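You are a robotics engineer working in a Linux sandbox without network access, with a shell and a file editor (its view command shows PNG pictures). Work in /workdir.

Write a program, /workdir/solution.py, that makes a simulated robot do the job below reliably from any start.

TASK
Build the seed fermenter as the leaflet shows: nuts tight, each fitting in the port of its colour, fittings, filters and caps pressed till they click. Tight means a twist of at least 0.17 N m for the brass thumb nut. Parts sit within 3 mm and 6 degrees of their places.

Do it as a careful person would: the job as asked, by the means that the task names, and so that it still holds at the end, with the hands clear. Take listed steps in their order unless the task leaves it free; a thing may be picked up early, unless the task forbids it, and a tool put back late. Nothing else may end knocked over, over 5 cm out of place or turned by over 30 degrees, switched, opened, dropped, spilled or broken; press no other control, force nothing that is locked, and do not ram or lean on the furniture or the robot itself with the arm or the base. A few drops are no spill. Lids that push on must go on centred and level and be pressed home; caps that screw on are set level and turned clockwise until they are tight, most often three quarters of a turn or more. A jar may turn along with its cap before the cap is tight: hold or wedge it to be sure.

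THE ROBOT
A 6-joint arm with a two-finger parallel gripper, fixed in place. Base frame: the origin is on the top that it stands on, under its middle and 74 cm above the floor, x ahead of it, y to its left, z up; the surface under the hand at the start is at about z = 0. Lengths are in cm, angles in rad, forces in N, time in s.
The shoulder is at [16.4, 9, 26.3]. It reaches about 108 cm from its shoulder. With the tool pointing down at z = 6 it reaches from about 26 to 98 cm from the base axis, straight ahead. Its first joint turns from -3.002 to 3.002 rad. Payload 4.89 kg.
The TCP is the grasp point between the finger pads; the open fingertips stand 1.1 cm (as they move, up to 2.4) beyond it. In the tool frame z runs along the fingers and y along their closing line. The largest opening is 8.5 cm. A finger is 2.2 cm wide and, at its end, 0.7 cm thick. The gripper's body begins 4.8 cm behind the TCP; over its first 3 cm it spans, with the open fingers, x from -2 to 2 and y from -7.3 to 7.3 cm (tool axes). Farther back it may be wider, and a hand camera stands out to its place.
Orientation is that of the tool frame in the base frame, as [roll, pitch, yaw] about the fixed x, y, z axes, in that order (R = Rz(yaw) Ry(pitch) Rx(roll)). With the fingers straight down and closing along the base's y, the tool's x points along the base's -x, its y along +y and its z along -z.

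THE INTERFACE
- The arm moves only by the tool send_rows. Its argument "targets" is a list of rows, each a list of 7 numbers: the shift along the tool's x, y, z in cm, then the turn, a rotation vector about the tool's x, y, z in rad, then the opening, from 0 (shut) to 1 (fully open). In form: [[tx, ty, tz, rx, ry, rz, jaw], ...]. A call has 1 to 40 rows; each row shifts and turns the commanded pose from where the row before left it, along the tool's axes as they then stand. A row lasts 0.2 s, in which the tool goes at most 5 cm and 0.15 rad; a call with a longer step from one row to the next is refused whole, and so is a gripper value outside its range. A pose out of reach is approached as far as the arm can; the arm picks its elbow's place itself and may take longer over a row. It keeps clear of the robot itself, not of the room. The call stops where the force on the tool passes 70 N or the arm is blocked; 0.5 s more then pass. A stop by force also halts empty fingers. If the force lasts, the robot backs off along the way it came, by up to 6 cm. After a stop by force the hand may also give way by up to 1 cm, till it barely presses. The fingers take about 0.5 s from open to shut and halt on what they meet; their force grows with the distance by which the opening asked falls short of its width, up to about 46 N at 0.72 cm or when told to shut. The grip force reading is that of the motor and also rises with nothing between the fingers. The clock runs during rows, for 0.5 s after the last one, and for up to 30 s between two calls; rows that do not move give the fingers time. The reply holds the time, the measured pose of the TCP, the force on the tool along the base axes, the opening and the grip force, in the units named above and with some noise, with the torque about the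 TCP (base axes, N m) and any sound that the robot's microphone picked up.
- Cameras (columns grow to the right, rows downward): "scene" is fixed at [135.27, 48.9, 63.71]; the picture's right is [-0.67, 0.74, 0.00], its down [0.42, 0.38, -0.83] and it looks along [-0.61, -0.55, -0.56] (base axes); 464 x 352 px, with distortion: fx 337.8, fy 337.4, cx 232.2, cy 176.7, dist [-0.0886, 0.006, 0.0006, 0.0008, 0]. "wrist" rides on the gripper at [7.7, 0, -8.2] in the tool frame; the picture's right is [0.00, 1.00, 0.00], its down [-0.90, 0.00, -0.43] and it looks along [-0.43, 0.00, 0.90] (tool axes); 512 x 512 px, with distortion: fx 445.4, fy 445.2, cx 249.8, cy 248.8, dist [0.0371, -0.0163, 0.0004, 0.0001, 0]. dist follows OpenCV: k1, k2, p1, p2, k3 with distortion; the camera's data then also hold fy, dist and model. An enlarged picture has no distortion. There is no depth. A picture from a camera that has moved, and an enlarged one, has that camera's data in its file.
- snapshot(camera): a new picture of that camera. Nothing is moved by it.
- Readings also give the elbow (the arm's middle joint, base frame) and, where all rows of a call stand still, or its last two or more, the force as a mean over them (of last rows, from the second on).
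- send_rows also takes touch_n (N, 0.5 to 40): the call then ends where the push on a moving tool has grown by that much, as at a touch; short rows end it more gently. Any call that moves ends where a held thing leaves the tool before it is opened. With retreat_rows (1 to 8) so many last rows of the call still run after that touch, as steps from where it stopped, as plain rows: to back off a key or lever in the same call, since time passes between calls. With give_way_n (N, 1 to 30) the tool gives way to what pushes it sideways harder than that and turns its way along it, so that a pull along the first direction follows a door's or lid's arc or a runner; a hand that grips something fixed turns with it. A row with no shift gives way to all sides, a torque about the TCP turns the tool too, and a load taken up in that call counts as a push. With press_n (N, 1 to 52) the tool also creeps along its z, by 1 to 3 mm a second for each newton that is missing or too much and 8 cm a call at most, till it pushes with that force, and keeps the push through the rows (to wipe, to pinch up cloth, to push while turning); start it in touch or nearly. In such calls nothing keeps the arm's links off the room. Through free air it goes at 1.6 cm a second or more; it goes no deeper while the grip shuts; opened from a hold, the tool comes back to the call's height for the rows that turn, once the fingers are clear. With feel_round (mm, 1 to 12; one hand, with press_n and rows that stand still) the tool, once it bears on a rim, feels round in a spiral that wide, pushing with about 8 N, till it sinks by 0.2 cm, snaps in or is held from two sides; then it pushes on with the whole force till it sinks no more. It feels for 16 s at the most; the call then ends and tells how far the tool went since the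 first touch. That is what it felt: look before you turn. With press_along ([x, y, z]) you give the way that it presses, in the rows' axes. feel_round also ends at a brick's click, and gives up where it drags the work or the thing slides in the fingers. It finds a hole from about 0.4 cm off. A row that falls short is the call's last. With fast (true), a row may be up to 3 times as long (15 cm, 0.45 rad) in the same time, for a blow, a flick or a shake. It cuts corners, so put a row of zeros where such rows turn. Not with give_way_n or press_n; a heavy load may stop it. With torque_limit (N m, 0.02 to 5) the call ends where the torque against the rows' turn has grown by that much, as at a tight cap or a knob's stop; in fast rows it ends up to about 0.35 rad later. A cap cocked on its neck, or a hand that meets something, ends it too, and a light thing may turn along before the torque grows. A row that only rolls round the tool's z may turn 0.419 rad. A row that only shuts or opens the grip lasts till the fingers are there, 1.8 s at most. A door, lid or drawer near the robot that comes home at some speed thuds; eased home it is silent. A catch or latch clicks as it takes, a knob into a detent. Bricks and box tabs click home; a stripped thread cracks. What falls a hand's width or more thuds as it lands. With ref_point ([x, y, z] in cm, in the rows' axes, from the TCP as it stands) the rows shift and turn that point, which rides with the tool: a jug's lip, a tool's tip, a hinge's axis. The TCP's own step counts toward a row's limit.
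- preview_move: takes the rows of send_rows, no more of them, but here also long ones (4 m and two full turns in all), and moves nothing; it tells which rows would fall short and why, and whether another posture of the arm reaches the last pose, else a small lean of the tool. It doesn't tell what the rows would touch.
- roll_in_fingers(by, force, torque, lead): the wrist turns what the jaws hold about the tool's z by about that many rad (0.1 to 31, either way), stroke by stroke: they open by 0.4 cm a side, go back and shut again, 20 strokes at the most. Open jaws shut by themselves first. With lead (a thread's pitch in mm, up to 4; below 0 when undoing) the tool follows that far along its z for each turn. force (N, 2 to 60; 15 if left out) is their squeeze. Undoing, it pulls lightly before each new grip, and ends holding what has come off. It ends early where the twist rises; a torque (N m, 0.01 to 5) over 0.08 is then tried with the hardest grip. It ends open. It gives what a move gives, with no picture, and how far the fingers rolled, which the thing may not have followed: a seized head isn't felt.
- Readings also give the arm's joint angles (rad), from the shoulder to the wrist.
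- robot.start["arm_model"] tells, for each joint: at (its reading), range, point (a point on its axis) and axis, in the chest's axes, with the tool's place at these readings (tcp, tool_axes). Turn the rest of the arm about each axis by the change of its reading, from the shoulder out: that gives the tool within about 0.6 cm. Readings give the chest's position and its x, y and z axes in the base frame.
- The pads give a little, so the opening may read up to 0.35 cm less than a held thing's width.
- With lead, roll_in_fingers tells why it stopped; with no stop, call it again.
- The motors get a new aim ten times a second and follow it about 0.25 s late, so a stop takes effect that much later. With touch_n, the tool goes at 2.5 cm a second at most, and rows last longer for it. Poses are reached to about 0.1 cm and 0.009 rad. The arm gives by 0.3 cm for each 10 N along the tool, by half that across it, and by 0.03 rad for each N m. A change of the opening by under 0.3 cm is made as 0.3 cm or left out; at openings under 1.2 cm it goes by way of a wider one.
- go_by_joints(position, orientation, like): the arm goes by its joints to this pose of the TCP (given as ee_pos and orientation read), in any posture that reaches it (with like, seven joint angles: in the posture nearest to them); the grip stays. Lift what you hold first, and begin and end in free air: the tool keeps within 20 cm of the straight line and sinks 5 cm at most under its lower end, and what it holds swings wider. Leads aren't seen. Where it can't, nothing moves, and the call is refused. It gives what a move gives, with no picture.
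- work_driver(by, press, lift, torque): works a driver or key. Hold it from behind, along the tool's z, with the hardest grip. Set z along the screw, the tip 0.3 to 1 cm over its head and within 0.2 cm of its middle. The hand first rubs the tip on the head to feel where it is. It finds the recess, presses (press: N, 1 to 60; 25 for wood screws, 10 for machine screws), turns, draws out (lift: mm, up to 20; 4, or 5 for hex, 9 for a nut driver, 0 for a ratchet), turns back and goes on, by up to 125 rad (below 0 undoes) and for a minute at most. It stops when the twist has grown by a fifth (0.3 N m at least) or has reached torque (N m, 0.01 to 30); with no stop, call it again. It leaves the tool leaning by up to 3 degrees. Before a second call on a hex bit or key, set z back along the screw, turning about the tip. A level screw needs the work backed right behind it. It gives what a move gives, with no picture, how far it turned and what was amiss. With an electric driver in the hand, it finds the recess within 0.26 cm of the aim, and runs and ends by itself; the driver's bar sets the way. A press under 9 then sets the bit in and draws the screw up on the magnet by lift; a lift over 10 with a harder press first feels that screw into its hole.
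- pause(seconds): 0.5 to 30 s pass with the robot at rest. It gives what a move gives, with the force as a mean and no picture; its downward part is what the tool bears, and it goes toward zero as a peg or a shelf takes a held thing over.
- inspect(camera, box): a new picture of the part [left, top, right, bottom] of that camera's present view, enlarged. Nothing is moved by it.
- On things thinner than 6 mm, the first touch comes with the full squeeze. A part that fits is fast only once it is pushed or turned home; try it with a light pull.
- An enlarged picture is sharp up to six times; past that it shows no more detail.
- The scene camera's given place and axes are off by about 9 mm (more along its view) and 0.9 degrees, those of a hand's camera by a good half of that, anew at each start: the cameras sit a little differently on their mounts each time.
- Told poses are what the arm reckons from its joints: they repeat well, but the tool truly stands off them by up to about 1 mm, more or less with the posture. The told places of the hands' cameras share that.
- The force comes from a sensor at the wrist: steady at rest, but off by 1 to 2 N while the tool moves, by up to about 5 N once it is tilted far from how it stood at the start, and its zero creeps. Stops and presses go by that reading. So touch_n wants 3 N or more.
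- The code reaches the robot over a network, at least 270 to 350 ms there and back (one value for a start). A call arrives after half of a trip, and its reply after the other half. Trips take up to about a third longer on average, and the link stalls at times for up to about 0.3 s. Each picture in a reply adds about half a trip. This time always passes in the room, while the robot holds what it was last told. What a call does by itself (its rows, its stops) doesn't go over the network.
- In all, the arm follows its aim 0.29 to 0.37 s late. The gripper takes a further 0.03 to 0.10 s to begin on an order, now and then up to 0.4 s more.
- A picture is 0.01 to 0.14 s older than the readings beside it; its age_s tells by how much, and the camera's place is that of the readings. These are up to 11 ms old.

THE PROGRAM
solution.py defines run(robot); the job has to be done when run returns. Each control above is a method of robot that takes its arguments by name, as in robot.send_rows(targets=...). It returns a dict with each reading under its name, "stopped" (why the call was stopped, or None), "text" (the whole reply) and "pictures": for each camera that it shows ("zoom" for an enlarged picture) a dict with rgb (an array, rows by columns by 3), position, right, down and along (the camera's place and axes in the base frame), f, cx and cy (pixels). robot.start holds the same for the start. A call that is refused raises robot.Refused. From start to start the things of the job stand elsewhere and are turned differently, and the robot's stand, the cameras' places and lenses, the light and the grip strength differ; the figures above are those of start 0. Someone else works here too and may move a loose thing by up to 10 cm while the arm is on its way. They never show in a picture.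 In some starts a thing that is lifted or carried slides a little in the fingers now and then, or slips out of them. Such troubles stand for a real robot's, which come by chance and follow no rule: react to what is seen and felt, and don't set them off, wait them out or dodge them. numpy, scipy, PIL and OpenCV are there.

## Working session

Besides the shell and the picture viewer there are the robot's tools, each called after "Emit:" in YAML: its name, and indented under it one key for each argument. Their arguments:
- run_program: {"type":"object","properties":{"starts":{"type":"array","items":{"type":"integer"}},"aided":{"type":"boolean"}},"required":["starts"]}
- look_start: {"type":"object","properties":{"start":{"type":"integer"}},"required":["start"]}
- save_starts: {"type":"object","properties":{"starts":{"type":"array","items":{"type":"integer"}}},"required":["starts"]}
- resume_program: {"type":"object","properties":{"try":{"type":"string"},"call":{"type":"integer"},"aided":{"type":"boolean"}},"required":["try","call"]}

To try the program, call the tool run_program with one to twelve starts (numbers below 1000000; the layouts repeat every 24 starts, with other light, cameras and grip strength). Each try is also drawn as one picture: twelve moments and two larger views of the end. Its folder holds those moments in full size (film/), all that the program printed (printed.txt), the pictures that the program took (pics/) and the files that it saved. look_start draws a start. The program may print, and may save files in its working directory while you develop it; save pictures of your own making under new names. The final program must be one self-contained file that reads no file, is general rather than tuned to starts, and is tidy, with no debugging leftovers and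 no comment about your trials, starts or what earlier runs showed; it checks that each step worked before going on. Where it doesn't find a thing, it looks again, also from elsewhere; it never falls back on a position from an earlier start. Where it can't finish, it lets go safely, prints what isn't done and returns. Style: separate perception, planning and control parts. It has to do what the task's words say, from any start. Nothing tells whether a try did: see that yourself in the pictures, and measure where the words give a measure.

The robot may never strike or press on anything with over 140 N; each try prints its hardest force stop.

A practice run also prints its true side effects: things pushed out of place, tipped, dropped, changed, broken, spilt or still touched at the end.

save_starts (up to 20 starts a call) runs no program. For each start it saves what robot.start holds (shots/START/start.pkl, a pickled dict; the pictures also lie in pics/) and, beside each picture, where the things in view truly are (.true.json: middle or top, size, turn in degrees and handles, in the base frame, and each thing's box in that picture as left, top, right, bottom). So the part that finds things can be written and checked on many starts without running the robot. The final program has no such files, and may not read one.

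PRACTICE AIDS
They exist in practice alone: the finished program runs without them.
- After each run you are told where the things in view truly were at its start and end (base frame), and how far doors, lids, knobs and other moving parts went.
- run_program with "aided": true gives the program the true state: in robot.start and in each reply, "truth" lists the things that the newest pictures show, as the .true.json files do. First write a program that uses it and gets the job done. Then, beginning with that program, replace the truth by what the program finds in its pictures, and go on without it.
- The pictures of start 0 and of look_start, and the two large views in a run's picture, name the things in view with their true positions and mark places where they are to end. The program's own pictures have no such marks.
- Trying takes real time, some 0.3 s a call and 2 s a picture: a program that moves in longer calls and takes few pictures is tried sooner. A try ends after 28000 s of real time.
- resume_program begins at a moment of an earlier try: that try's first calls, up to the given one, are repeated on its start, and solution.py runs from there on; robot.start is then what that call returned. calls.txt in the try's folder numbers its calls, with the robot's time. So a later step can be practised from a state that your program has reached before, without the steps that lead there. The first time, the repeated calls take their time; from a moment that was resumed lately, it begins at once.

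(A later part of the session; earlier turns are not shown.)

```bash
cd /workdir && cat src/p6_build.py src/devtail.py
```

```text
# ------------------------------------------------------------------------------------------------
# The job
# ------------------------------------------------------------------------------------------------

NUT_TORQUE = 0.25
SEATED = 0.3
ATTEMPTS = 5


class Builder:
    """Puts the parts in their places, in the leaflet's order."""

    def __init__(self, robot):
        self.shop = Workshop(robot)
        self.arm, self.eye, self.planner = self.shop.arm, self.shop.eye, self.shop.planner
        self.rest_pose = self.arm.pose
        self.ports = self.spare = None

    def steps(self):
        """The leaflet, as (what is done, the part, its seat)."""
        thing = self.shop.thing
        vessel, plate = thing(VESSEL), thing(PLATE)

        def on(holder, height, entry, x=0.0, y=0.0):
            return Seat(holder, frame((x, y, height)), entry)

        nuts = [(nut, on(vessel, NUT_SEAT, STUD_TOP - NUT_SEAT, *stud))
                for nut, stud in zip([other for other in self.shop.things if other.kind is NUT], STUDS)]
        return [
            *[(self.thread_on, thing(kind), on(vessel, COLLAR + height, SPINDLE_TOP - COLLAR - height))
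              for kind, height in ((TURBINE, 0), (SLEEVE, 2.4), (IMPELLER, 4.4))],
            (self.click_in, thing(SPINDLE_CAP), on(vessel, COLLAR + 6.8, 0.8)),
            (self.lay_on, thing(SEAL), on(vessel, RIM - 0.6, 0.6)),
            (self.lay_on, plate, on(vessel, POST_TOP, STUD_TOP - POST_TOP)),
            *[(self.set_nut, *nut) for nut in nuts],
            *[(self.run_down, *nut) for nut in nuts],
            *[(self.tighten, *nut) for nut in nuts[::-1] + nuts[:0:-1]],
            *[(self.click_in, thing(kind), on(plate, PLATE_THICKNESS, -kind.bottom, *self.ports[kind]))
              for kind in PORT_FITTINGS],
            (self.click_in, thing(CONDENSER), on(plate, BOSS_TOP, 1.2)),
            *[(self.click_in, thing(kind), on(thing(holder), holder.top - 0.9, 0.9))
              for kind, holder in ((SAMPLE_CAP, SAMPLE_PIPE), (INLET_FILTER, SPARGER), (EXHAUST_FILTER, CONDENSER))]]

    # Taking a part to its seat

    def choose_grasp(self, part, seat):
        """The tool's pose in the part's frame that suits both ends best. Turns the seat to match.

        A part that cannot be taken as it lies is first stood up.
        """
        lowest = 0.0 if seat.entry < 3 or part.kind.rest else max(seat.entry - 3.8, 0)
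        for _ in range(5):
            choice = self.planner.grasp(part, seat.pose, (lowest, lowest + 1.5, seat.entry + HOVER), self.arm.roll)
            if choice:
                seat.local = seat.local @ upright((0, 0, 0), choice[1])
                return choice[0]
            self.stand_up(part)
        raise Trouble(f'the {part.kind.name} does not stay upright')

    def stand_up(self, part):
        """Turns a fallen part upright, or part of the way: a fitting into its slot, any other on a free place."""
        kind = part.kind
        places = [part.slot[:3, 3]] if kind.rest else self.planner.free_places(part, self.eye.bench)
        choice = None if kind.wall else self.planner.upturn(part, places)
        if choice is None:
            raise Missing(part, 'cannot be reached')
        self.pick(part, choice[0])
        self.spare = choice[1]
        self.set_down()
        if not kind.rest:
            self.arm.grip(FULL_OPENING)
            self.shop.hunt(part)

    def pick(self, part, grasp):
        shop, arm, kind = self.shop, self.arm, part.kind
        arm.grip(kind.width + 2 * PLAY)
        over = part.highest - pad_corners(part.pose @ grasp, kind.width)[:, 2].min() + 0.6
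        shop.travel(moved(part.pose @ grasp, APPROACH * UP))
        views = [shop.look_at(part, 1.2)]
        shop.remeasure(part, views, 1.0)
        arm.settle(moved(part.pose @ grasp, min(over, APPROACH - 1) * UP))
        if arm.follow([part.pose @ grasp], 0.4, touch_n=6):
            raise Missing(part)
        views.append(shop.look_at(part, 0.5))
        shop.remeasure(part, views, 0.3, 0.3)
        arm.grip(0)
        if abs(arm.opening - kind.width + 0.15) > 0.4:
            raise Missing(part)
        shop.load, self.spare = (part, inverse(views[-1].tool) @ part.pose), part.pose
        arm.shift(max(2.5, 1.5 - kind.bottom * (not part.leans)) * UP, 1.0)
        shop.measure_load()

    def set_down(self):
        """Sets the load down at its spare place, in the rack or where it can lie."""
        shop, (part, held) = self.shop, self.shop.load
        if part.kind.rest and not Thing(part.kind, self.spare).leans:
            slot = Seat(Thing(RACK, self.spare), np.eye(4), -part.kind.bottom)
            shop.travel(self.tool_over(slot, slot.entry + HOVER))
            self.line_up(slot)
            self.insert(slot, 0.3)
        else:
            shop.travel(moved(self.spare @ inverse(held), HOVER * UP))
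            shop.measure_load()
            self.arm.settle(moved(self.spare @ inverse(shop.load[1]), UP))
        self.arm.follow([moved(self.spare @ inverse(shop.load[1]), -0.4 * UP)], 0.2, touch_n=4)
        self.let_go()
        part.pose = shop.settled(part.kind, part.pose)

    def tool_over(self, seat, height):
        """The tool's pose that holds the load this high over the seat."""
        return seat.pose @ frame(height * UP) @ inverse(self.shop.load[1])

    def load_height(self, seat):
        self.shop.check_grip()
        return seat.height(self.arm.pose @ self.shop.load[1])

    def line_up(self, seat):
        """Brings the load just over the seat, till a picture shows the two in line."""
        part = self.shop.load[0]
        for _ in range(3):
            self.arm.settle(self.tool_over(seat, seat.entry + 0.6))
            if not self.shop.measure_load():
                raise Trouble(f'the {part.kind.name} is not seen in the hand')
            error = inverse(seat.pose) @ part.pose
            if norm(apply(error, part.kind.bottom * UP)[:2]) < 0.07 and norm(lean_of(error)) < 0.012:
                break

    def fetch(self, part, seat):
        """Picks the part up and lines it up over its seat. The plate would hide the vessel, which is seen first."""
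        shop = self.shop
        if part.kind is PLATE:
            shop.face(shop.base.middle, 30, 0.0, 0.3)
            shop.remeasure(shop.base, [shop.look_at(shop.base)], 1.0)
        self.pick(part, self.choose_grasp(part, seat))
        shop.travel(self.tool_over(seat, seat.entry + HOVER))
        shop.measure_load()
        if part.kind is not PLATE:
            mouth = apply(seat.pose, (seat.entry + part.kind.bottom - 1) * UP)
            is_bare = not any(thing.mounted and thing.kind.rest for thing in shop.things)
            lean = 0.02 * (shop.base.kind is PLATE and is_bare)
            shop.remeasure(shop.base, [self.eye.look(mouth, 3), self.eye.look()], 1.0, 0.1, lean)
        self.line_up(seat)

    def lower(self, seat, height, touch=6):
        """Lowers the load to this height over the seat, or till it touches. Returns the height that it got to."""
        now = self.load_height(seat)
        is_over = now > seat.entry + 0.3
        goal = self.tool_over(seat, height) if is_over else moved(self.arm.pose, (height - now) * seat.pose[:3, 2])
        self.arm.follow([goal], 0.2 if now - height < 3.2 else 0.4, touch_n=touch)
        return self.load_height(seat)

    def insert(self, seat, height, most=12):
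        """Lowers the load to this height over the seat.

        Where it catches, the hand yields, then feels for the hole, and then pushes, with this force at most.
        """
        arm, caught_at, tries = self.arm, np.inf, 0
        arm.clicked = False
        for _ in range(7):
            now = self.load_height(seat)
            if now > height + 0.2 and not arm.clicked:
                now = self.lower(seat, height)
            if now < height + 0.2 or arm.clicked:
                return
            caught_at, tries = now, 0 if now < caught_at - 0.3 else tries + 1
            if tries > 3:
                break
            if tries % 2:
                arm.feel_in()
            else:
                arm.press(most if tries else 12, min(now - height - 0.15, 0.3))
        arm.shift((seat.entry + 1 - self.load_height(seat)) * UP, 1.0)
        raise Trouble(f'the {self.shop.load[0].kind.name} does not go into its place')

    def let_go(self):
        part, held = self.shop.load
        self.shop.load, part.pose = None, self.arm.pose @ held
        self.arm.grip(part.kind.width + 0.8)
        self.arm.shift(APPROACH * UP, 1.5)

    def check_seated(self, part, seat, allowance=SEATED):
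        part.mounted = False
        part.mounted = self.shop.sits_down(part, seat, allowance)
        if not part.mounted:
            raise Trouble(f'the {part.kind.name} does not sit down')

    # The kinds of step

    def thread_on(self, part, seat):
        """Takes a part down the spindle as far as the hand goes into the vessel, and lets it slide home."""
        if not part.mounted:
            self.fetch(part, seat)
            self.insert(seat, seat.entry - 0.8)
            stack = [self.shop.thing(kind) for kind in (TURBINE, SLEEVE, IMPELLER)]
            heights = np.arange(self.load_height(seat) - 0.2, 0, -0.2)
            clear = [self.planner.room_over(self.tool_over(seat, height), [0], part.kind.width + 0.8, stack) > 0.3
                     for height in heights] + [False]
            if clear[0]:
                self.lower(seat, heights[np.argmin(clear) - 1], 8)
            self.let_go()
        self.check_seated(part, seat)

    def lay_on(self, part, seat):
        if not part.mounted:
            self.fetch(part, seat)
            if seat.entry > 1:
                self.insert(seat, seat.entry - 0.8)
            self.lower(seat, -0.2, 5)
            self.let_go()
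        self.check_seated(part, seat)

    def click_in(self, part, seat):
        """Presses a part home: in the grip as far as that holds, and then from above."""
        arm = self.arm
        if not part.mounted:
            self.fetch(part, seat)
            if seat.entry > 3:
                self.insert(seat, seat.entry - 0.8)
            self.insert(seat, 0.25, 26)
            arm.press(26)
            self.let_go()
            self.check_seated(part, seat, SEATED if arm.clicked else 2 * SEATED)
        if not arm.clicked:
            self.press_from_above(part)
            self.check_seated(part, seat)
        if not arm.clicked:
            raise Trouble(f'the {part.kind.name} does not click')

    def press_from_above(self, part):
        arm = self.arm
        arm.grip(0)
        pose = self.planner.stance(apply(part.pose, (part.kind.top + fingertip(0)) * UP), 0, [part], arm.roll)
        self.shop.travel(moved(pose, 1.5 * UP))
        arm.settle(moved(pose, 0.4 * UP))
        arm.follow([moved(pose, -0.4 * UP)], 0.15, touch_n=4)
        arm.press(52)
        arm.shift(2 * UP)
        arm.grip(part.kind.width + 0.8)

    def set_nut(self, nut, seat):
        if not nut.mounted:
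            self.fetch(nut, seat)
            self.insert(seat, 0.55)
            self.let_go()
        self.check_seated(nut, seat, 0.8)

    def spin(self, nut, seat, strokes):
        """Turns the nut by so many long strokes with a light grip, or till it resists."""
        arm, shop = self.arm, self.shop
        if not nut.mounted:
            self.set_nut(nut, seat)
        arm.grip(NUT.width + 0.9)
        shop.travel(self.planner.stance(nut.middle + APPROACH * UP, arm.opening, [nut], -WRIST_SWING))
        shop.remeasure(shop.base, [self.eye.look()], 0.5, 0.1, 0.02)
        arm.twist(-WRIST_SWING - arm.roll)
        place = apply(seat.pose, seat.height(nut.pose) * UP + holding(NUT, 0, 0, 0)[:3, 3])
        pose = frame(place, heading(yaw_of(arm.pose @ frame(axes=DOWNWARD))))
        arm.settle(moved(pose, 1.6 * UP))
        if arm.follow([pose], 0.4, touch_n=6):
            raise Trouble('the fingers do not get round a nut')
        for _ in range(strokes):
            arm.grip(NUT.width - 0.2)
            resisted = arm.twist(2 * WRIST_SWING, THREAD_PITCH, torque_limit=0.08)
            arm.grip(NUT.width + 0.9)
            if resisted:
                return
            arm.twist(-WRIST_SWING - arm.roll)

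    def run_down(self, nut, seat):
        """Brings a nut down to just over the plate, which one nut alone would tip."""
        self.spin(nut, seat, round((seat.height(nut.pose) - 0.12) / THREAD_PITCH))
        self.arm.shift(APPROACH * UP)
        self.check_seated(nut, seat, 0.8)

    def tighten(self, nut, seat):
        self.spin(nut, seat, 6)
        is_tight = self.arm.tighten(NUT_TORQUE)
        self.arm.shift(APPROACH * UP)
        self.check_seated(nut, seat, 0.8)
        if not is_tight or seat.height(nut.pose) > SEATED:
            raise Trouble('a nut does not get tight')

    # Going through the job

    def free_hand(self):
        """Lifts the hand clear, and puts what it holds back where it was taken from."""
        shop, arm = self.shop, self.arm
        shop.check_grip()
        if shop.load:
            arm.shift(max(3, 1.5 - shop.load[0].kind.bottom) * UP, 1.0)
            self.set_down()
        else:
            arm.grip(min(max(arm.opening, 1.5) + 0.8, FULL_OPENING))
            arm.shift(APPROACH * UP, 1.5)

    def recover(self, trouble, part=None, seat=None):
        """Frees the hand, and looks again for whatever has gone astray: first on its seat, if it was let go there."""
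        astray = [trouble.thing] if isinstance(trouble, Missing) else []
        try:
            self.free_hand()
        except Missing as dropped:
            astray.append(dropped.thing)
        for thing in astray:
            self.arm.grip(FULL_OPENING)
            if not (thing is part and self.shop.is_on_seat(part, seat)):
                self.shop.find_again(thing)

    def attempt(self, action, *arguments):
        for left in reversed(range(ATTEMPTS)):
            try:
                return action(*arguments)
            except Trouble as trouble:
                if isinstance(trouble, Lost) or not left:
                    raise
                self.recover(trouble, *arguments)

    def prepare(self):
        self.arm.grip(FULL_OPENING)
        self.ports = self.shop.calibrate()
        self.shop.thing(VESSEL).mounted = True
        self.shop.survey([thing for thing in self.shop.things if thing.pose is None and thing.kind is not RACK])
        self.shop.note_rack()

    def build(self):
        steps = None
        try:
            self.attempt(self.prepare)
            steps = self.steps()
            while steps:
                self.attempt(*steps[0])
                steps.pop(0)
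            print('The fermenter is built.')
        except Trouble as trouble:
            left = ', '.join(dict.fromkeys(part.kind.name for _, part, _ in steps)) if steps else 'all parts'
            print(f'Stopped, as {trouble}. Not done: {left}.')
        try:
            self.free_hand()
            self.shop.travel(moved(self.rest_pose, 5 * UP))
        except Trouble as trouble:
            print(f'The hand could not be taken clear: {trouble}.')


def run(robot):
    Builder(robot).build()


# ================= DEV ONLY =================
import pickle, time, json, os, glob, traceback
np.set_printoptions(suppress=True, linewidth=200, precision=3)
LOG = open('log.txt', 'a')
DEV = dict(calls=0, views=[], fits=[], t0=time.time(), job=None)
CFG = json.load(open('/workdir/cfg.json'))
def log(*a): print(f"[{DEV['calls']}|{time.time() - DEV['t0']:.0f}]", *a, file=LOG, flush=True)
def p6(T): return np.r_[T[:3, 3], np.degrees(lean_of(T)[:2]), np.degrees(yaw_of(T))]
def d6(a, b): return np.r_[(b - a)[:3, 3], np.degrees(turn_between(a, b))]
def shape_name(s): return next((k.name for k in ALL_PARTS if s in (k.shape, k.whole)), '?')
class Spy:
    def __init__(s, robot): s.robot, s.start, s.Refused = robot, robot.start, robot.Refused
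    def __getattr__(s, name):
        def call(**kw):
            r = getattr(s.robot, name)(**kw); DEV['calls'] += 1
            if r.get('truth'): DEV['truth'] = r['truth']; DEV.setdefault('all', {}).update({(t['name'], round(t['centre'][0] / 3), round(t['centre'][1] / 3)): t for t in r['truth'] if 'centre' in t})
            if name in ('inspect', 'snapshot') and 'heard' in r['text']: log('    heard in picture', r['text'].partition('heard')[2][:40])
            if name not in ('inspect', 'snapshot'):
                opts = {k: v for k, v in kw.items() if k not in ('targets', 'press_along')}
                rows = np.array(kw.get('targets', [[0] * 7]))
                extra = [l for l in r['text'].split('\n') if l.split(':')[0] not in ('t', 'ee_pos', 'orientation', 'force', 'ft_torque', 'opening', 'grip_force', 'joint angles', 'elbow', 'chest position', 'chest axes', 'mean force', "joints allow a turn about the tool's z of") and l.strip()]
                if opts or extra or r['stopped'] or CFG.get('all') or abs(r['force'][2]) > 5:
                    log('   ', name, len(rows), rows[:, :3].sum(0), opts, '-> z %.2f' % r['ee_pos'][2], 'F', r.get('mean force', r['force']), 'T', r['ft_torque'], 'o', r['opening'], 'g', r['grip_force'], (r['stopped'] or '')[:70], [e for e in extra if not e.startswith('stopped')] or '')
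            return r
        return call
def patch(cls, name):
    old = getattr(cls, name)
    def deco(f):
        setattr(cls, name, lambda *a, **k: f(old, *a, **k))
    return deco
@patch(Eye, 'look')
def _(old, s, *a, **k):
    v = old(s, *a, **k); v.n = DEV['calls']
    pickle.dump(dict(rgb=v.rgb, opening=v.opening, focal=v.focal, centre=v.centre, size=v.size, tool=v.tool, n=v.n, mount=s.mount, bench_colour=s.bench_colour, bench=s.bench), open('views.pkl', 'ab'))
    return v
@patch(Eye, 'fit')
def _(old, s, shape, pose, views, spread, spans=None, others=(), *a, **k):
    P, q = old(s, shape, pose, views, spread, spans, others, *a, **k)
    pickle.dump(dict(name=shape_name(shape), whole=any(k.whole is shape for k in ALL_PARTS), start=pose, pose=P, q=q, views=[v.n for v in views], others=[(o.kind.name, o.pose) for o in others], mount=s.mount), open('fits.pkl', 'ab'))
    DEV.setdefault('qs', []).append(q)
    if not DEV.get('quiet'): log('    fit', shape_name(shape), [v.n for v in views], 'q %.2f' % q, 'd', d6(pose, P), 'at', p6(P))
    return P, q
@patch(Workshop, 'identify')
def _(old, s, kind, position, *a):
    DEV['quiet'] = True; t, q = old(s, kind, position, *a); DEV['quiet'] = False
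    d = [norm(np.array(x['centre'][:2]) - t.pose[:2, 3]) for x in DEV.get('all', {}).values() if kind.name in x['name']]
    log('  identify', kind.name, position[:2], '->', t.pose[:2, 3], 'q %.2f' % q, 'off %.1f' % min(d) if d else ''); return t, q
@patch(Eye, 'calibrate')
def _(old, s, *a):
    DEV['quiet'] = True; poses, q = old(s, *a); DEV['quiet'] = False
    log('  calibrate', d6(np.eye(4), inverse(MOUNT) @ s.mount), [p6(p) for p in poses], 'q %.2f' % q); return poses, q
@patch(Builder, 'choose_grasp')
def _(old, s, thing, *a):
    t = time.time(); r = old(s, thing, *a); T = thing.pose @ r
    log('  grasp', thing.kind.name, 'yaw %.0f tilt %.0f' % (np.degrees(np.arctan2(-T[0, 1], T[1, 1])), np.degrees(np.arccos(min(1, -T[2, 2])))), '%.1fs' % (time.time() - t)); return r
@patch(Workshop, 'gauge')
def _(old, s, thing, seat, view):
    DEV['quiet'] = True; DEV['qs'] = []; r = old(s, thing, seat, view); DEV['quiet'] = False
    tr = [(t['centre'], t.get('foot_top_z'), t.get('tilt')) for t in DEV.get('truth', []) if thing.kind.name.split()[-1] in t['name'] and 'centre' in t and norm(np.array(t['centre'][:2]) - thing.pose[:2, 3]) < 1.5]
    log('  gauge', thing.kind.name, 'None' if r is None else '%.2f lean %.1f' % (seat.height(r), np.degrees(norm(lean_of(r)))), 'q', np.array(DEV['qs']).round(2), tr or ''); return r
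@patch(Builder, 'lower')
def _(old, s, seat, height, *a):
    r = old(s, seat, height, *a); log('  lower to %.2f got %.2f' % (height, r)); return r
@patch(Trouble, '__init__')
def _(old, s, *a): old(s, *a); log('!! TROUBLE', *a)
class Halt(BaseException): pass
def checkpoint(job, tag):
    sh = job.shop
    st = dict(things=[{k: v for k, v in vars(t).items() if k != 'kind'} for t in sh.things], eye={k: v for k, v in vars(job.eye).items() if k not in ('robot', 'arm')},
              arm={k: v for k, v in vars(job.arm).items() if k not in ('robot', 'reply')}, ports={k.name: v for k, v in job.ports.items()},
              load=sh.load and (sh.things.index(sh.load[0]), sh.load[1]), start=DEV['start'], tag=tag, step=DEV.get('step', 0))
    pickle.dump(st, open('ck%04d.pkl' % DEV['calls'], 'wb')); log('== CHECKPOINT', tag, 'real %.0fs' % (time.time() - DEV['t0']), 't', job.arm.reply['t'])
@patch(Builder, 'attempt')
def _(old, s, action, *a):
    if not a: return None if DEV.get('state') else old(s, action)
    DEV['step'] = DEV.get('step', -1) + 1
    if DEV['step'] < DEV.get('state', {}).get('step', 0) or DEV['step'] in CFG.get('skip', []): return
    checkpoint(s, '%d %s %s' % (DEV['step'], action.__name__, a[0].kind.name))
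    if CFG.get('stop') == DEV['step']: raise Halt()
    return old(s, action, *a)
@patch(Builder, '__init__')
def _(old, s, robot):
    st = DEV.get('state')
    if st: now, robot.start = robot.start, st['start']
    old(s, robot); DEV['job'] = s
    if st:
        for t, d in zip(s.shop.things, st['things']): vars(t).update(d)
        vars(s.eye).update(st['eye']); s.arm.reply = now; vars(s.arm).update(st['arm'])
        s.ports = {k: st['ports'][k.name] for k in PORT_FITTINGS}
        s.shop.load = st['load'] and (s.shop.things[st['load'][0]], st['load'][1])
_run = run
def run(robot):
    robot = Spy(robot); DEV['start'] = robot.start
    for f in glob.glob('/workdir/shots/*/start.pkl'):
        n = f.split('/')[-2]
        if n in CFG and np.allclose(pickle.load(open(f, 'rb'))['pictures']['scene']['position'], robot.start['pictures']['scene']['position']): CFG.update(CFG[n])
    if robot.start['t'] > 0:
        run_no, call = CFG['resume']
        DEV['state'] = pickle.load(open('/workdir/runs/' + run_no + '/ck%04d.pkl' % call, 'rb')); DEV['start'] = DEV['state']['start']; DEV['calls'] = call
    try:
        if CFG.get('script'):
            job = Builder(robot); exec(open('/workdir/' + CFG['script']).read(), {**globals(), 'job': job, 'robot': robot})
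        else: _run(robot)
    except Halt: log('halted')
    except Exception: log(''.join(l for l in traceback.format_exc().splitlines(True) if '^^' not in l and 'old' not in l)[-900:]); print('EXC')
    log('TRUTH', [(t['name'], t.get('centre')) for t in DEV.get('truth', [])])
    log('END real %.0fs' % (time.time() - DEV['t0']))
```

```bash
cd /workdir && cat build.sh lg.sh t4.py t5.py x2.py; echo ------; cat dev2.py; echo; cat ed.py; ls
```

```text
#!/bin/bash
# build.sh [final] | build.sh '{"stop":"sleeve","resume":[10,120],"script":"x.py"}'
cd /workdir
if [ "$1" = final ]; then cat src/p[0-9]*.py > solution.py; else cat src/p[0-9]*.py src/devtail.py > solution.py; echo "${1:-{\}}" > cfg.json; fi
python3 -m py_compile solution.py && rm -rf __pycache__
#!/bin/bash
# lg.sh run[_start] [grep pattern] : compact log
cd /workdir; r=${1%%_*}; s=${1#*_}; [ "$s" = "$1" ] && s='*'
for d in runs/$(printf %03d $r)_start$s; do echo "## $d"
grep -E "${2:-.}" $d/log.txt | sed -E 's/ +/ /g; s/\[ /[/g; s/ \]/]/g' | cut -c1-${W:-230}; done
from dev2 import *
j=job_at((24,7),53); sh=j.shop; sh.note_rack(); steps=j.steps()
rng=np.random.default_rng(1)
def tl(T): 
    z=T[:3,2]; return np.degrees(np.arccos(-z[2]))*np.sign(T[2,0]+1e-9)
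for k,leans in ((SPINDLE_CAP,(90,180)),(SAMPLE_CAP,(90,180)),(SLEEVE,(90,)),(NUT,(56,90,180)),(INLET_FILTER,(61,90,136)),(EXHAUST_FILTER,(50,145)),(TURBINE,(33,90)),(IMPELLER,(30,90)),(BUNG,(88,)),(OXYGEN_PROBE,(88,)),(SPARGER,(90,)),(CONDENSER,(90,))):
    part=sh.thing(k); seat=next(s for _,p,s in steps if p is part); keep=part.pose
    for lean in leans:
        out=[]
        for rep in range(2):
            while True:
                xy=rng.uniform((40,-10),(95,15))
                if j.planner.gap_to_things(np.array([(*xy,1,0)]),(part,))>3: break
            P=frame((*xy,0),turn(rng.uniform(0,6.3)*UP)@turn((np.radians(lean),0,0))); P[2,3]=-Thing(k,P).lowest; part.pose=P
            t=time.time(); g=j.planner.grasp(part,seat.pose,(0,1.5,seat.entry+3),0) if seat.holder.kind is VESSEL and seat.entry<3 else None
            c=j.planner.upturn(part,[part.slot[:3,3]] if k.rest else j.planner.free_places(part,0))
            if c is None: out.append('None at %s'%xy.round()); continue
            G,goal=c; w=apply(inverse(G),np.outer(np.linspace(*k.waist,31),UP)); L=np.ptp(k.waist)*np.mean((abs(w[:,0])<1.05)&(w[:,2]<fingertip(k.width)-.05))
            out.append('%s tilt %3.0f>%3.0f left %3.0f len %.2f drop %.2f %.1fs'%('D' if g else '-',tl(P@G),tl(goal@G),np.degrees(norm(lean_of(goal))),L,Thing(k,goal).lowest,time.time()-t))
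        print('%-14s %3d'%(k.name,lean),' | '.join(out))
    part.pose=keep
from dev2 import *
j=job_at((24,7),53); sh=j.shop; P=j.planner; print(np.degrees(P.linkage.limits).round().tolist())
P.things=[]
for xy in ((45,5),(60,5),(85,5),(45,-18)):
    z=0.3 if xy[1]>0 else 10.5
    print(xy,'yaw:',' '.join('%4d'%a for a in range(0,360,30)))
    for tilt in (-45,-40,-35,-30,-25,45,55,60,65,70):
        row=[]
        for yaw in range(0,360,30):
            A=heading(np.radians(yaw),np.radians(tilt)); T=frame((0,0,0),A); c=pad_corners(T,1.7); T[:3,3]=np.r_[xy,z]-c[c[:,2].argmin()]
            q=P.linkage.solve(T)
            row.append('   .' if q is None else '%4.1f'%P.room(q,2.9) if P.room_over(T,(0,2.5,5),2.9)>-1 else ' w%2d'%0)
        print('   %4d      '%tilt,' '.join(row))
# drop parts all over the bench, then take pictures of them
shop, arm, eye, P = job.shop, job.arm, job.eye, job.planner
rng = np.random.default_rng(CFG.get('seed', 0))
job.prepare()
steps = job.steps()
spots = [(44, 10), (52, 4), (60, 12), (42, 0), (57, -3), (85, 10), (72, 13), (50, 13), (35, 6), (88, 0), (62, 3), (80, 12)]
for name, spot in zip(CFG['drop'], spots):
    part = shop.thing(next(k for k in ALL_PARTS if k.name == name))
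    seat = next(s for _, p, s in steps if p is part)
    try:
        job.pick(part, job.choose_grasp(part, seat))
        for _ in range(30):
            goal = frame((*spot, rng.uniform(18, 24) - min(part.kind.bottom, 0) / 2), heading(rng.uniform(-3, 3), rng.uniform(0, 0.6)))
            if P.room_over(goal, [0], 3, [part]) > 3: break
        shop.travel(goal)
        shop.load = None; arm.jaw = 0.7
        arm.send([(rng.uniform(-1, 1), rng.uniform(-1, 1), 0, 0, 0, 0)] * 4)
        log('DROPPED', name, spot)
        part.pose = upright((*spot, 0))
    except Trouble as t: log('drop failed', name, t); shop.load = None
arm.grip(FULL_OPENING)
shop.travel(moved(job.rest_pose, 5 * UP))
DEV['step'] = 0; checkpoint(job, 'dropped')
seen = {}
for (x, y), yaw, slant in STATIONS[:3] + STATIONS[4:6]:
    shop.face(np.array([x, y, 0.0]), 46, yaw, slant)
    v = eye.look(); truth = [t for t in DEV['truth'] if 'centre' in t and any(n in t['name'] or n.split()[0] in t['name'].split() and n.split()[-1] in t['name'] for n in CFG['drop'])]
    pickle.dump(('station', v.n, DEV['truth']), open('drops.pkl', 'ab'))
    for t in truth:
        c = np.array(t['centre'])
        if eye.sees(v, c, 1):
            z = eye.look(c + rng.normal(0, 0.2, 3), max(t['size']) * 0.6 + 1.5); seen[t['name'], round(c[0]), round(c[1])] = t
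            pickle.dump(('zoom', z.n, t), open('drops.pkl', 'ab'))
for t in seen.values():
    log('LIES', t['name'], t['centre'], t['tilt'])
    for yaw in (0.3, -1.6):
        shop.face(np.array(t['centre']), 26, yaw, 0.45)
        z = eye.look(np.array(t['centre']), max(t['size']) * 0.6 + 1.2); pickle.dump(('near', z.n, t), open('drops.pkl', 'ab'))
------
import pickle,glob,time,os,sys,json
import numpy as np,cv2
np.set_printoptions(suppress=True,linewidth=200,precision=3)
for f in sorted(glob.glob('/workdir/src/p[0-9]*.py')): exec(compile(open(f).read(),f,'exec'))
def last(k=1): return sorted(glob.glob('/workdir/runs/*'))[-k]
def rundir(run=None): return last() if run is None else glob.glob('/workdir/runs/%03d_*'%run)[0] if isinstance(run,int) else '/workdir/runs/%03d_start%d'%run if isinstance(run,tuple) else run
def load(run=None): return pickle.load(open(rundir(run)+'/shots.pkl','rb'))
def show(ims,cols=4,size=400,out='/workdir/v/a.png',labels=None):
    rows=(len(ims)+cols-1)//cols
    M=np.zeros((rows*size,cols*size,3),np.uint8)
    for k,i in enumerate(ims):
        if isinstance(i,dict): i=i['rgb']
        if hasattr(i,'rgb'): i=i.rgb
        s=size/max(i.shape[:2]); i=cv2.resize(np.ascontiguousarray(i),None,fx=s,fy=s,interpolation=cv2.INTER_AREA if s<1 else cv2.INTER_CUBIC)[:size,:size].copy()
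        if labels: cv2.putText(i,str(labels[k]),(3,14),0,0.45,(255,255,0),1)
        M[k//cols*size:k//cols*size+i.shape[0],k%cols*size:k%cols*size+i.shape[1]]=i
    cv2.imwrite(out,M[...,::-1])
def overlay(eye,shape,pose,view,others=()):
    s=Sight(view,shape,lambda x:np.linalg.inv(eye.camera(view))@pose,eye.veil(view,others))
    im=cv2.resize(view.rgb,None,fx=2,fy=2,interpolation=cv2.INTER_CUBIC)
    if s.linearise(np.zeros(1)):
        o,w=s.offsets(0.02)
        for u,o,w,sc in zip(s.at,o,w,s.scale):
            cv2.circle(im,tuple(np.round((u*2+0.5)*8).astype(int)),20,(0,255,0) if w>0.3 and abs(o)<max(1.3/sc,0.02) else (255,0,255),-1,cv2.LINE_AA,3)
    return im
def _all(path):
    out=[]
    with open(path,'rb') as f:
        while True:
            try: out.append(pickle.load(f))
            except EOFError: return out
def views(run=None):
    V={}
    for d in _all(rundir(run)+'/views.pkl'):
        v=View.__new__(View); vars(v).update(d); v.tensors={}; V[v.n]=v
    return V
def fits(run=None): return _all(rundir(run)+'/fits.pkl')
KIND={k.name:k for k in (*ALL_PARTS,RACK)}
def eye_for(v):
    e=Eye.__new__(Eye); e.mount=v.mount; e.bench=v.bench; e.bench_colour=v.bench_colour; return e
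def show_fits(run,ns,cols=4,size=480):
    V=views(run); ims=[];L=[]
    for n in ns:
        F=[f for f in fits(run) if n in f['views'] and f['name'] in KIND]; v=V[n]
        if not F: ims.append(v.rgb); L.append(str(n)); continue
        f=F[-1] if len(F)<4 else max(F,key=lambda f:f['q']); e=eye_for(v); e.mount=f['mount']
        ims.append(overlay(e,KIND[f['name']].whole if f.get('whole') else KIND[f['name']].shape,f['pose'],v,[Thing(KIND[k],p) for k,p in f['others']])); L.append('%d %s %.2f'%(n,f['name'],f['q']))
    show(ims,cols,size,labels=L)
def job_at(run,call):
    st=pickle.load(open(rundir(run)+'/ck%04d.pkl'%call,'rb'))
    class R: start=st['start']
    s=Builder(R)
    for t, d in zip(s.shop.things, st['things']): vars(t).update(d)
    vars(s.eye).update(st['eye']); vars(s.arm).update(st['arm'])
    s.ports = {k: st['ports'][k.name] for k in PORT_FITTINGS}
    s.shop.load = st['load'] and (s.shop.things[st['load'][0]], st['load'][1])
    return s

def sub(path, old, new, count=1):
    path='/workdir/src/'+path; s=open(path).read()
    assert old in s, (path, old[:60])
    open(path,'w').write(s.replace(old,new) if count==0 else s.replace(old,new,count))
def between(path, a, b, new):
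    """replace from the start of a up to (not including) b"""
    path='/workdir/src/'+path; s=open(path).read()
    i=s.index(a); j=s.index(b,i+1) if b else len(s)
    open(path,'w').write(s[:i]+new+s[j:])
an1.py
bak
base.py
build.sh
cal1.py
cal2.py
cal3.py
cal4.py
cal5.py
cal6.py
cfg.json
dev.py
dev2.py
e1.py
ed.py
idstat.py
lg.sh
mont.py
mount0.pkl
pics
runs
shots
solution.py
src
start0
t1.py
t2.py
t3.py
t4.py
t5.py
t6.py
v
x1.py
x2.py
x3.py
```

```bash
cd /workdir && cat t6.py; timeout 500 python3 t4.py; python3 t5.py
```

```text
from dev2 import *
b=job_at(14,191); P=b.planner; L=P.linkage; th,seat,_=b.steps()[4]
for x in (106,109,111,112,113,114):
  for y in (-9,-3,3,8):
    th.pose[:2,3]=x,y; t=time.time()
    try: g,spin=b.choose_grasp(th,seat)
    except Trouble: print(x,y,'none'); continue
    T=th.pose@g; print(x,y,np.degrees([np.arctan2(-T[0,1],T[1,1]),np.arccos(-T[2,2])]).round(),'q3 %.2f room %.2f %.1fs'%(L.solve(T)[2],P.room_over(T,[0],2.25,(th,)),time.time()-t))
spindle cap     90 - tilt -10> 63 left  17 len 1.17 drop 0.00 0.2s | - tilt -10> 63 left  17 len 1.17 drop 0.00 0.3s
spindle cap    180 - tilt  58>-22 left 100 len 1.01 drop 0.16 0.9s | - tilt  50>-30 left 100 len 0.96 drop 0.24 2.5s
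sample cap      90 - tilt   5>-28 left  57 len 1.50 drop 0.00 0.2s | - tilt -10> 63 left  17 len 1.50 drop 0.05 0.2s
sample cap     180 - tilt  58>-22 left 100 len 1.11 drop 0.10 2.1s | - tilt -18> 62 left 100 len 0.97 drop 0.00 1.4s
sleeve          90 - tilt   5>-28 left  57 len 1.81 drop 0.00 0.2s | - tilt -10> 63 left  17 len 1.81 drop 0.00 0.2s
thumb nut       56 D tilt -18> 38 left   0 len 1.00 drop 0.00 0.5s | D tilt -17> 38 left   0 len 1.00 drop 0.00 0.5s
thumb nut       90 - tilt -25> 56 left   9 len 1.00 drop 0.00 0.4s | None at [89.  7.]
thumb nut      180 - tilt  50>-30 left 100 len 0.81 drop 0.00 0.9s | - tilt  50>-30 left 100 len 0.81 drop 0.00 2.3s
inlet filter    61 - tilt  20> 64 left  17 len 0.80 drop 0.00 0.4s | - tilt -40> 21 left   0 len 0.80 drop 0.00 0.2s
inlet filter    90 - tilt -10> 63 left  17 len 0.80 drop 0.00 0.3s | - tilt  58>-32 left   0 len 0.80 drop 0.00 0.1s
inlet filter   136 - tilt -32> 46 left  57 len 0.80 drop 0.00 0.2s | None at [60. -7.]
exhaust filter  50 - tilt  13>-38 left   0 len 0.80 drop 0.00 0.2s | - tilt   5> 55 left   0 len 0.80 drop 0.00 0.3s
exhaust filter 145 - tilt  28>-37 left  80 len 0.80 drop 0.00 0.2s | - tilt  12> 57 left 100 len 0.80 drop 0.00 0.3s
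turbine         33 - tilt  12> 46 left   0 len 0.43 drop 0.00 0.1s | None at [80. -5.]
turbine         90 - tilt -40> 50 left   0 len 0.41 drop 0.00 0.1s | - tilt  13> 45 left  57 len 0.65 drop 0.00 0.2s
impeller        30 - tilt  28> 57 left   0 len 0.41 drop 0.00 0.1s | - tilt  28> 58 left   0 len 0.41 drop 0.00 0.1s
impeller        90 - tilt  20> 53 left  57 len 0.70 drop 0.00 0.2s | - tilt  35>-38 left  17 len 0.41 drop 0.00 0.2s
blanking bung   88 None at [60.  9.] | - tilt  50>-38 left   0 len 1.16 drop 7.94 0.3s
oxygen probe    88 None at [87.  8.] | None at [56. 10.]
air sparger     90 None at [42. -5.] | None at [47. -9.]
condenser       90 - tilt -32> 58 left   0 len 1.67 drop 7.94 0.1s | None at [86. 13.]
[[-168.0, 168.0], [-93.0, 110.0], [8.0, 162.0], [-64.0, 271.0], [-168.0, 168.0], [-173.0, 173.0]]
(45, 5) yaw:    0   30   60   90  120  150  180  210  240  270  300  330
    -45          .    .  1.0  1.0  1.0  1.0    .  1.0  1.0  1.0  1.0  1.0
    -40        w 0  w 0  1.0  1.0  1.0  1.0    .  1.0  1.0  1.0  1.0  1.0
    -35        1.0  1.0  1.0  1.0  1.0  1.0  1.0  1.0  1.0  1.0  1.0  1.0
    -30        1.0  1.0  1.0  1.0  1.0  1.0  1.0  1.0  1.0  1.0  1.0  1.0
    -25        1.0  1.0  1.0  1.0  1.0  1.0  1.0  1.0  1.0  1.0  1.0  1.0
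     45        1.0  1.0  1.0  1.0  1.0  1.0    .    .  1.0  1.0  1.0  1.0
     55        1.0  1.0  1.0  1.0  1.0  1.0    .    .  1.0  1.0  1.0  1.0
     60        1.0  1.0  1.0  1.0  1.0    .    .    .  1.0  1.0  1.0  1.0
     65        0.6  0.6  0.6  0.6  0.6    .    .    .  0.6  0.6  0.6  0.6
     70       -0.5 -0.5 -0.5 -0.5 -0.5    .    .    . -0.5 -0.5 -0.5 -0.5
(60, 5) yaw:    0   30   60   90  120  150  180  210  240  270  300  330
    -45        1.0  1.0  1.0  1.0  1.0  1.0    .  1.0  1.0  1.0  1.0  1.0
    -40        1.0  1.0  1.0  1.0  1.0  1.0    .  1.0  1.0  1.0  1.0  1.0
    -35        1.0  1.0  1.0  1.0  1.0  1.0    .  1.0  1.0  1.0  1.0  1.0
    -30        1.0  1.0  1.0  1.0  1.0  1.0    .  1.0  1.0  1.0  1.0  1.0
    -25        1.0  1.0  1.0  1.0  1.0  1.0    .  1.0  1.0  1.0  1.0  1.0
     45        1.0  1.0  1.0  1.0  1.0  1.0  1.0  1.0  1.0  1.0  1.0  1.0
     55        1.0  1.0  1.0  1.0  1.0  1.0  1.0  1.0  1.0  1.0  1.0  1.0
     60        1.0  1.0  1.0  1.0  1.0 -0.0 -0.5  1.0  1.0  1.0  1.0  1.0
     65        0.6  0.6  0.6  0.6  0.6  w 0    . -0.4  0.6  0.6  0.6  0.6
     70       -0.5 -0.5 -0.5 -0.5 -0.8  w 0    .  w 0 -0.5 -0.5 -0.5 -0.5
(85, 5) yaw:    0   30   60   90  120  150  180  210  240  270  300  330
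    -45        1.0  1.0  1.0  1.0  1.0    .    .    .  1.0  1.0  1.0  1.0
    -40        1.0  1.0  1.0  1.0  1.0    .    .    .  1.0  1.0  1.0  1.0
    -35        1.0  1.0  1.0  1.0  1.0    .    .    .  1.0  1.0  1.0  1.0
    -30        1.0  1.0  1.0  1.0  1.0  1.0    .  1.0  1.0  1.0  1.0  1.0
    -25        1.0  1.0  1.0  1.0  1.0  1.0    .  1.0  1.0  1.0  1.0  1.0
     45          .    .  1.0  1.0  1.0  1.0    .  1.0  1.0  1.0  1.0    .
     55          .    .    .  1.0  1.0  1.0    .  1.0  1.0  w 0    .    .
     60          .    .    .  1.0  1.0 -0.1    .  0.8  1.0  w 0    .    .
     65          .    .    .  0.6  0.6  w 0    .  w 0  0.6  w 0    .    .
     70          .    .    . -0.5  w 0  w 0    .  w 0 -0.5  w 0    .    .
(45, -18) yaw:    0   30   60   90  120  150  180  210  240  270  300  330
    -45       11.2 10.3  2.9  0.2 -0.4    .  7.3 10.9 11.2 11.2 11.2 11.2
    -40       11.2 11.2  4.6  2.2  1.5    .  7.6 11.2 11.2 11.2 11.2 11.2
    -35       11.2 11.2  6.5  4.1  3.4  5.7  8.0 11.2 11.2 11.2 11.2 11.2
    -30       11.2 11.2  8.4  6.0  5.3  7.4  8.6 11.2 11.2 11.2 11.2 11.2
    -25       11.2 11.2 10.4  7.9  7.3  9.2  9.2 11.2 11.2 11.2 11.2 11.2
     45        7.7 11.1 11.2 11.2 11.2 11.2 11.2 10.3  2.9  0.2 -0.4  2.6
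     55        6.4  9.7 11.2 11.2 11.2  w 0    .  8.6 -0.1  w 0  w 0 -0.4
     60        5.6  9.5 11.2 11.2 10.1    .    .  7.8  w 0  w 0  w 0  w 0
     65        4.6  9.3 10.8 10.8  7.6    .    .  7.2  w 0  w 0  w 0  w 0
     70        2.8  9.1  9.7  9.7    .    .    .  6.7  w 0  w 0  w 0  w 0
```

```bash
cd /workdir && for d in runs/02[1-4]_*; do grep -B3 -A3 "left the tool" $d/log.txt | sed -E 's/ +/ /g; s/\[ /[/g' | cut -c1-190 | sed "s|^|${d#runs/} |"; done | head -70; ls runs | tr '\n' ' '
```

```text
023_start0 [545|1408] fit oxygen probe [542, 545] q 0.85 d [-0.037 0.004 0.037 0. 0. 0. ] at [56.68 -22.136 9.202 0. 0. 0. ]
023_start0 [548|1414] fit oxygen probe [548] q 0.49 d [0.013 0.019 -0.015 0.025 0.055 0. ] at [56.69 -22.165 18.855 -0.037 -0.07 0. ]
023_start0 [548|1414] fit oxygen probe [548] q 0.50 d [0.076 0.017 -0.114 0.031 0.312 0.001] at [56.753 -22.166 18.756 -0.043 -0.328 0.001]
023_start0 [549|1416] send_rows 10 [-15.27 16.24 -6.26] {} -> z 32.34 F [0.7, -0.5, 0.0] T [0.08, 0.11, 0.0] o 0.0 g 33.2 stopped in row 8: the held thing left the tool; the commanded pose is ['heard: 
023_start0 [549|1416] !! TROUBLE the oxygen probe is not where it was
023_start0 [555|1421] identify oxygen probe [69.074 -15.306] -> [69.09 -15.148] q 0.18 off 0.6
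023_start0 [558|1424] identify oxygen probe [71.435 -12.258] -> [72.144 -11.714] q 0.12 off 4.1
023_start2 [324|649] send_rows 6 [-0.08 0. 2.93] {'touch_n': 8} -> z 16.74 F [0.1, -0.2, 1.0] T [0.01, -0.02, 0.01] o 3.28 g 0.1 
023_start2 [325|650] fit thumb nut [325] q 0.39 d [0.004 -0.013 0.431 0.007 0.007 0. ] at [77.489 1.354 14.206 -0.013 -0.074 4.263]
023_start2 [325|650] gauge thumb nut 0.18 [([77.9, 1.2, 15.4], [14.5, 16.2], 0)]
023_start2 [327|672] send_rows 16 [0. 0. 0.1] {'torque_limit': 0.08} -> z 16.75 F [6.7, 0.7, -0.9] T [0.07, -0.06, 0.02] o 2.29 g 3.0 stopped in row 12: the held thing left the tool; the commanded pose
023_start2 [328|678] == CHECKPOINT 8 screw_on thumb nut real 678s t 578.5
023_start2 [328|679] grasp thumb nut yaw -75 tilt 0 0.4s
023_start2 [331|685] fit thumb nut [331] q 0.69 d [0.008 -0.128 -0.02 0. 0. 0. ] at [51.946 -0.467 -0.012 0. 0. 0. ]
023_start4 [262|366] fit thumb nut [259, 262] q 0.67 d [0.013 -0.002 -0.019 0. 0. 0. ] at [62.458 13.017 -0.041 0. 0. 0. ]
023_start4 [265|370] fit thumb nut [265] q 0.02 d [0.001 -0. 0.002 -0.003 0.036 0. ] at [62.458 13.004 2.499 0.007 -0.046 -0.009]
023_start4 [265|370] fit thumb nut [265] q 0.28 d [-0.386 -0.023 -0.54 -0.679 7.418 0.008] at [62.071 12.982 1.958 0.684 -7.428 -0.002]
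023_start4 [266|371] send_rows 11 [-9.58 -21.49 -15.62] {} -> z 6.49 F [0.3, -0.4, 0.5] T [0.06, 0.06, -0.01] o 0.0 g 48.3 stopped in row 1: the held thing left the tool; the commanded pose is 
023_start4 [266|371] !! TROUBLE the thumb nut is not where it was
023_start4 [272|376] identify thumb nut [62.373 12.931] -> [62.419 12.987] q 0.75 off 0.0
023_start4 [272|377] grasp thumb nut yaw -0 tilt 0 0.4s
024_start1 [146|184] fit sleeve [146] q 0.98 d [0.036 -0.003 0.003 0. 0. 0. ] at [80.621 12.83 0.085 0. 0. 0. ]
024_start1 [146|184] fit sleeve [143, 146] q 0.93 d [-0.065 -0.015 -0.076 0. 0. 0. ] at [80.556 12.815 0.009 0. 0. 0. ]
024_start1 [149|187] fit sleeve [149] q 0.79 d [0.058 -0.021 0.03 0.162 -0.45 0. ] at [80.575 12.796 2.518 -0.174 0.453 0.008]
024_start1 [150|189] send_rows 40 [10.97 -3.61 -19.31] {} -> z 25.52 F [-0.5, -0.1, 0.6] T [0.0, -0.05, 0.0] o 0.0 g 33.6 stopped in row 13: the held thing left the tool; the commanded pose is ['heard:
024_start1 [150|189] !! TROUBLE the sleeve is not where it was
024_start1 [150|189] drop failed sleeve the sleeve is not where it was
024_start1 [150|190] grasp impeller yaw -98 tilt 0 0.3s
024_start4 [168|224] fit head plate [168] q 0.95 d [-0.019 -0.001 0.011 0. 0. 0.004] at [90.66 -6.537 0.064 0. 0. -171.216]
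024_start4 [168|224] fit head plate [165, 168] q 0.92 d [0.009 0.001 -0.006 0. 0. 0.007] at [90.669 -6.537 0.058 0. 0. -171.21 ]
024_start4 [171|227] fit head plate [171] q 0.90 d [-0.019 -0.012 -0.019 0.038 0.084 -0.648] at [90.704 -6.513 2.557 0.406 0.117 -171.349]
024_start4 [172|229] send_rows 10 [19.97 2.63 -15.61] {} -> z 22.60 F [-0.2, -0.8, -0.1] T [0.13, -0.04, -0.01] o 0.0 g 47.9 stopped in row 7: the held thing left the tool; the commanded pose is ['hear
024_start4 [172|229] !! TROUBLE the head plate is not where it was
024_start4 [178|234] identify head plate [89.812 -6.38 ] -> [89.936 -6.386] q 0.92 off 1.0
024_start4 [180|236] fit vessel [180] q 0.70 d [-0.008 0.009 -0.012 0. 0. 0.051] at [70.909 -2.217 0.072 0. 0. -179.226]
002_start1 003_start0 004_start0 005_start0 006_start0 007_start0 008_start0 009_start0 010_start0 011_start0 012_start0 013_start0 014_start0 015_start0 016_start0 017_start0 018_start0 019_start0 020_start0 021_start1 021_start2 022_start2 022_start3 022_start4 022_start5 022_start6 022_start7 023_start0 023_start1 023_start2 023_start3 023_start4 023_start5 024_start0 024_start1 024_start2 024_start4 024_start5 024_start6 024_start7 024_start8 025_start0 
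```

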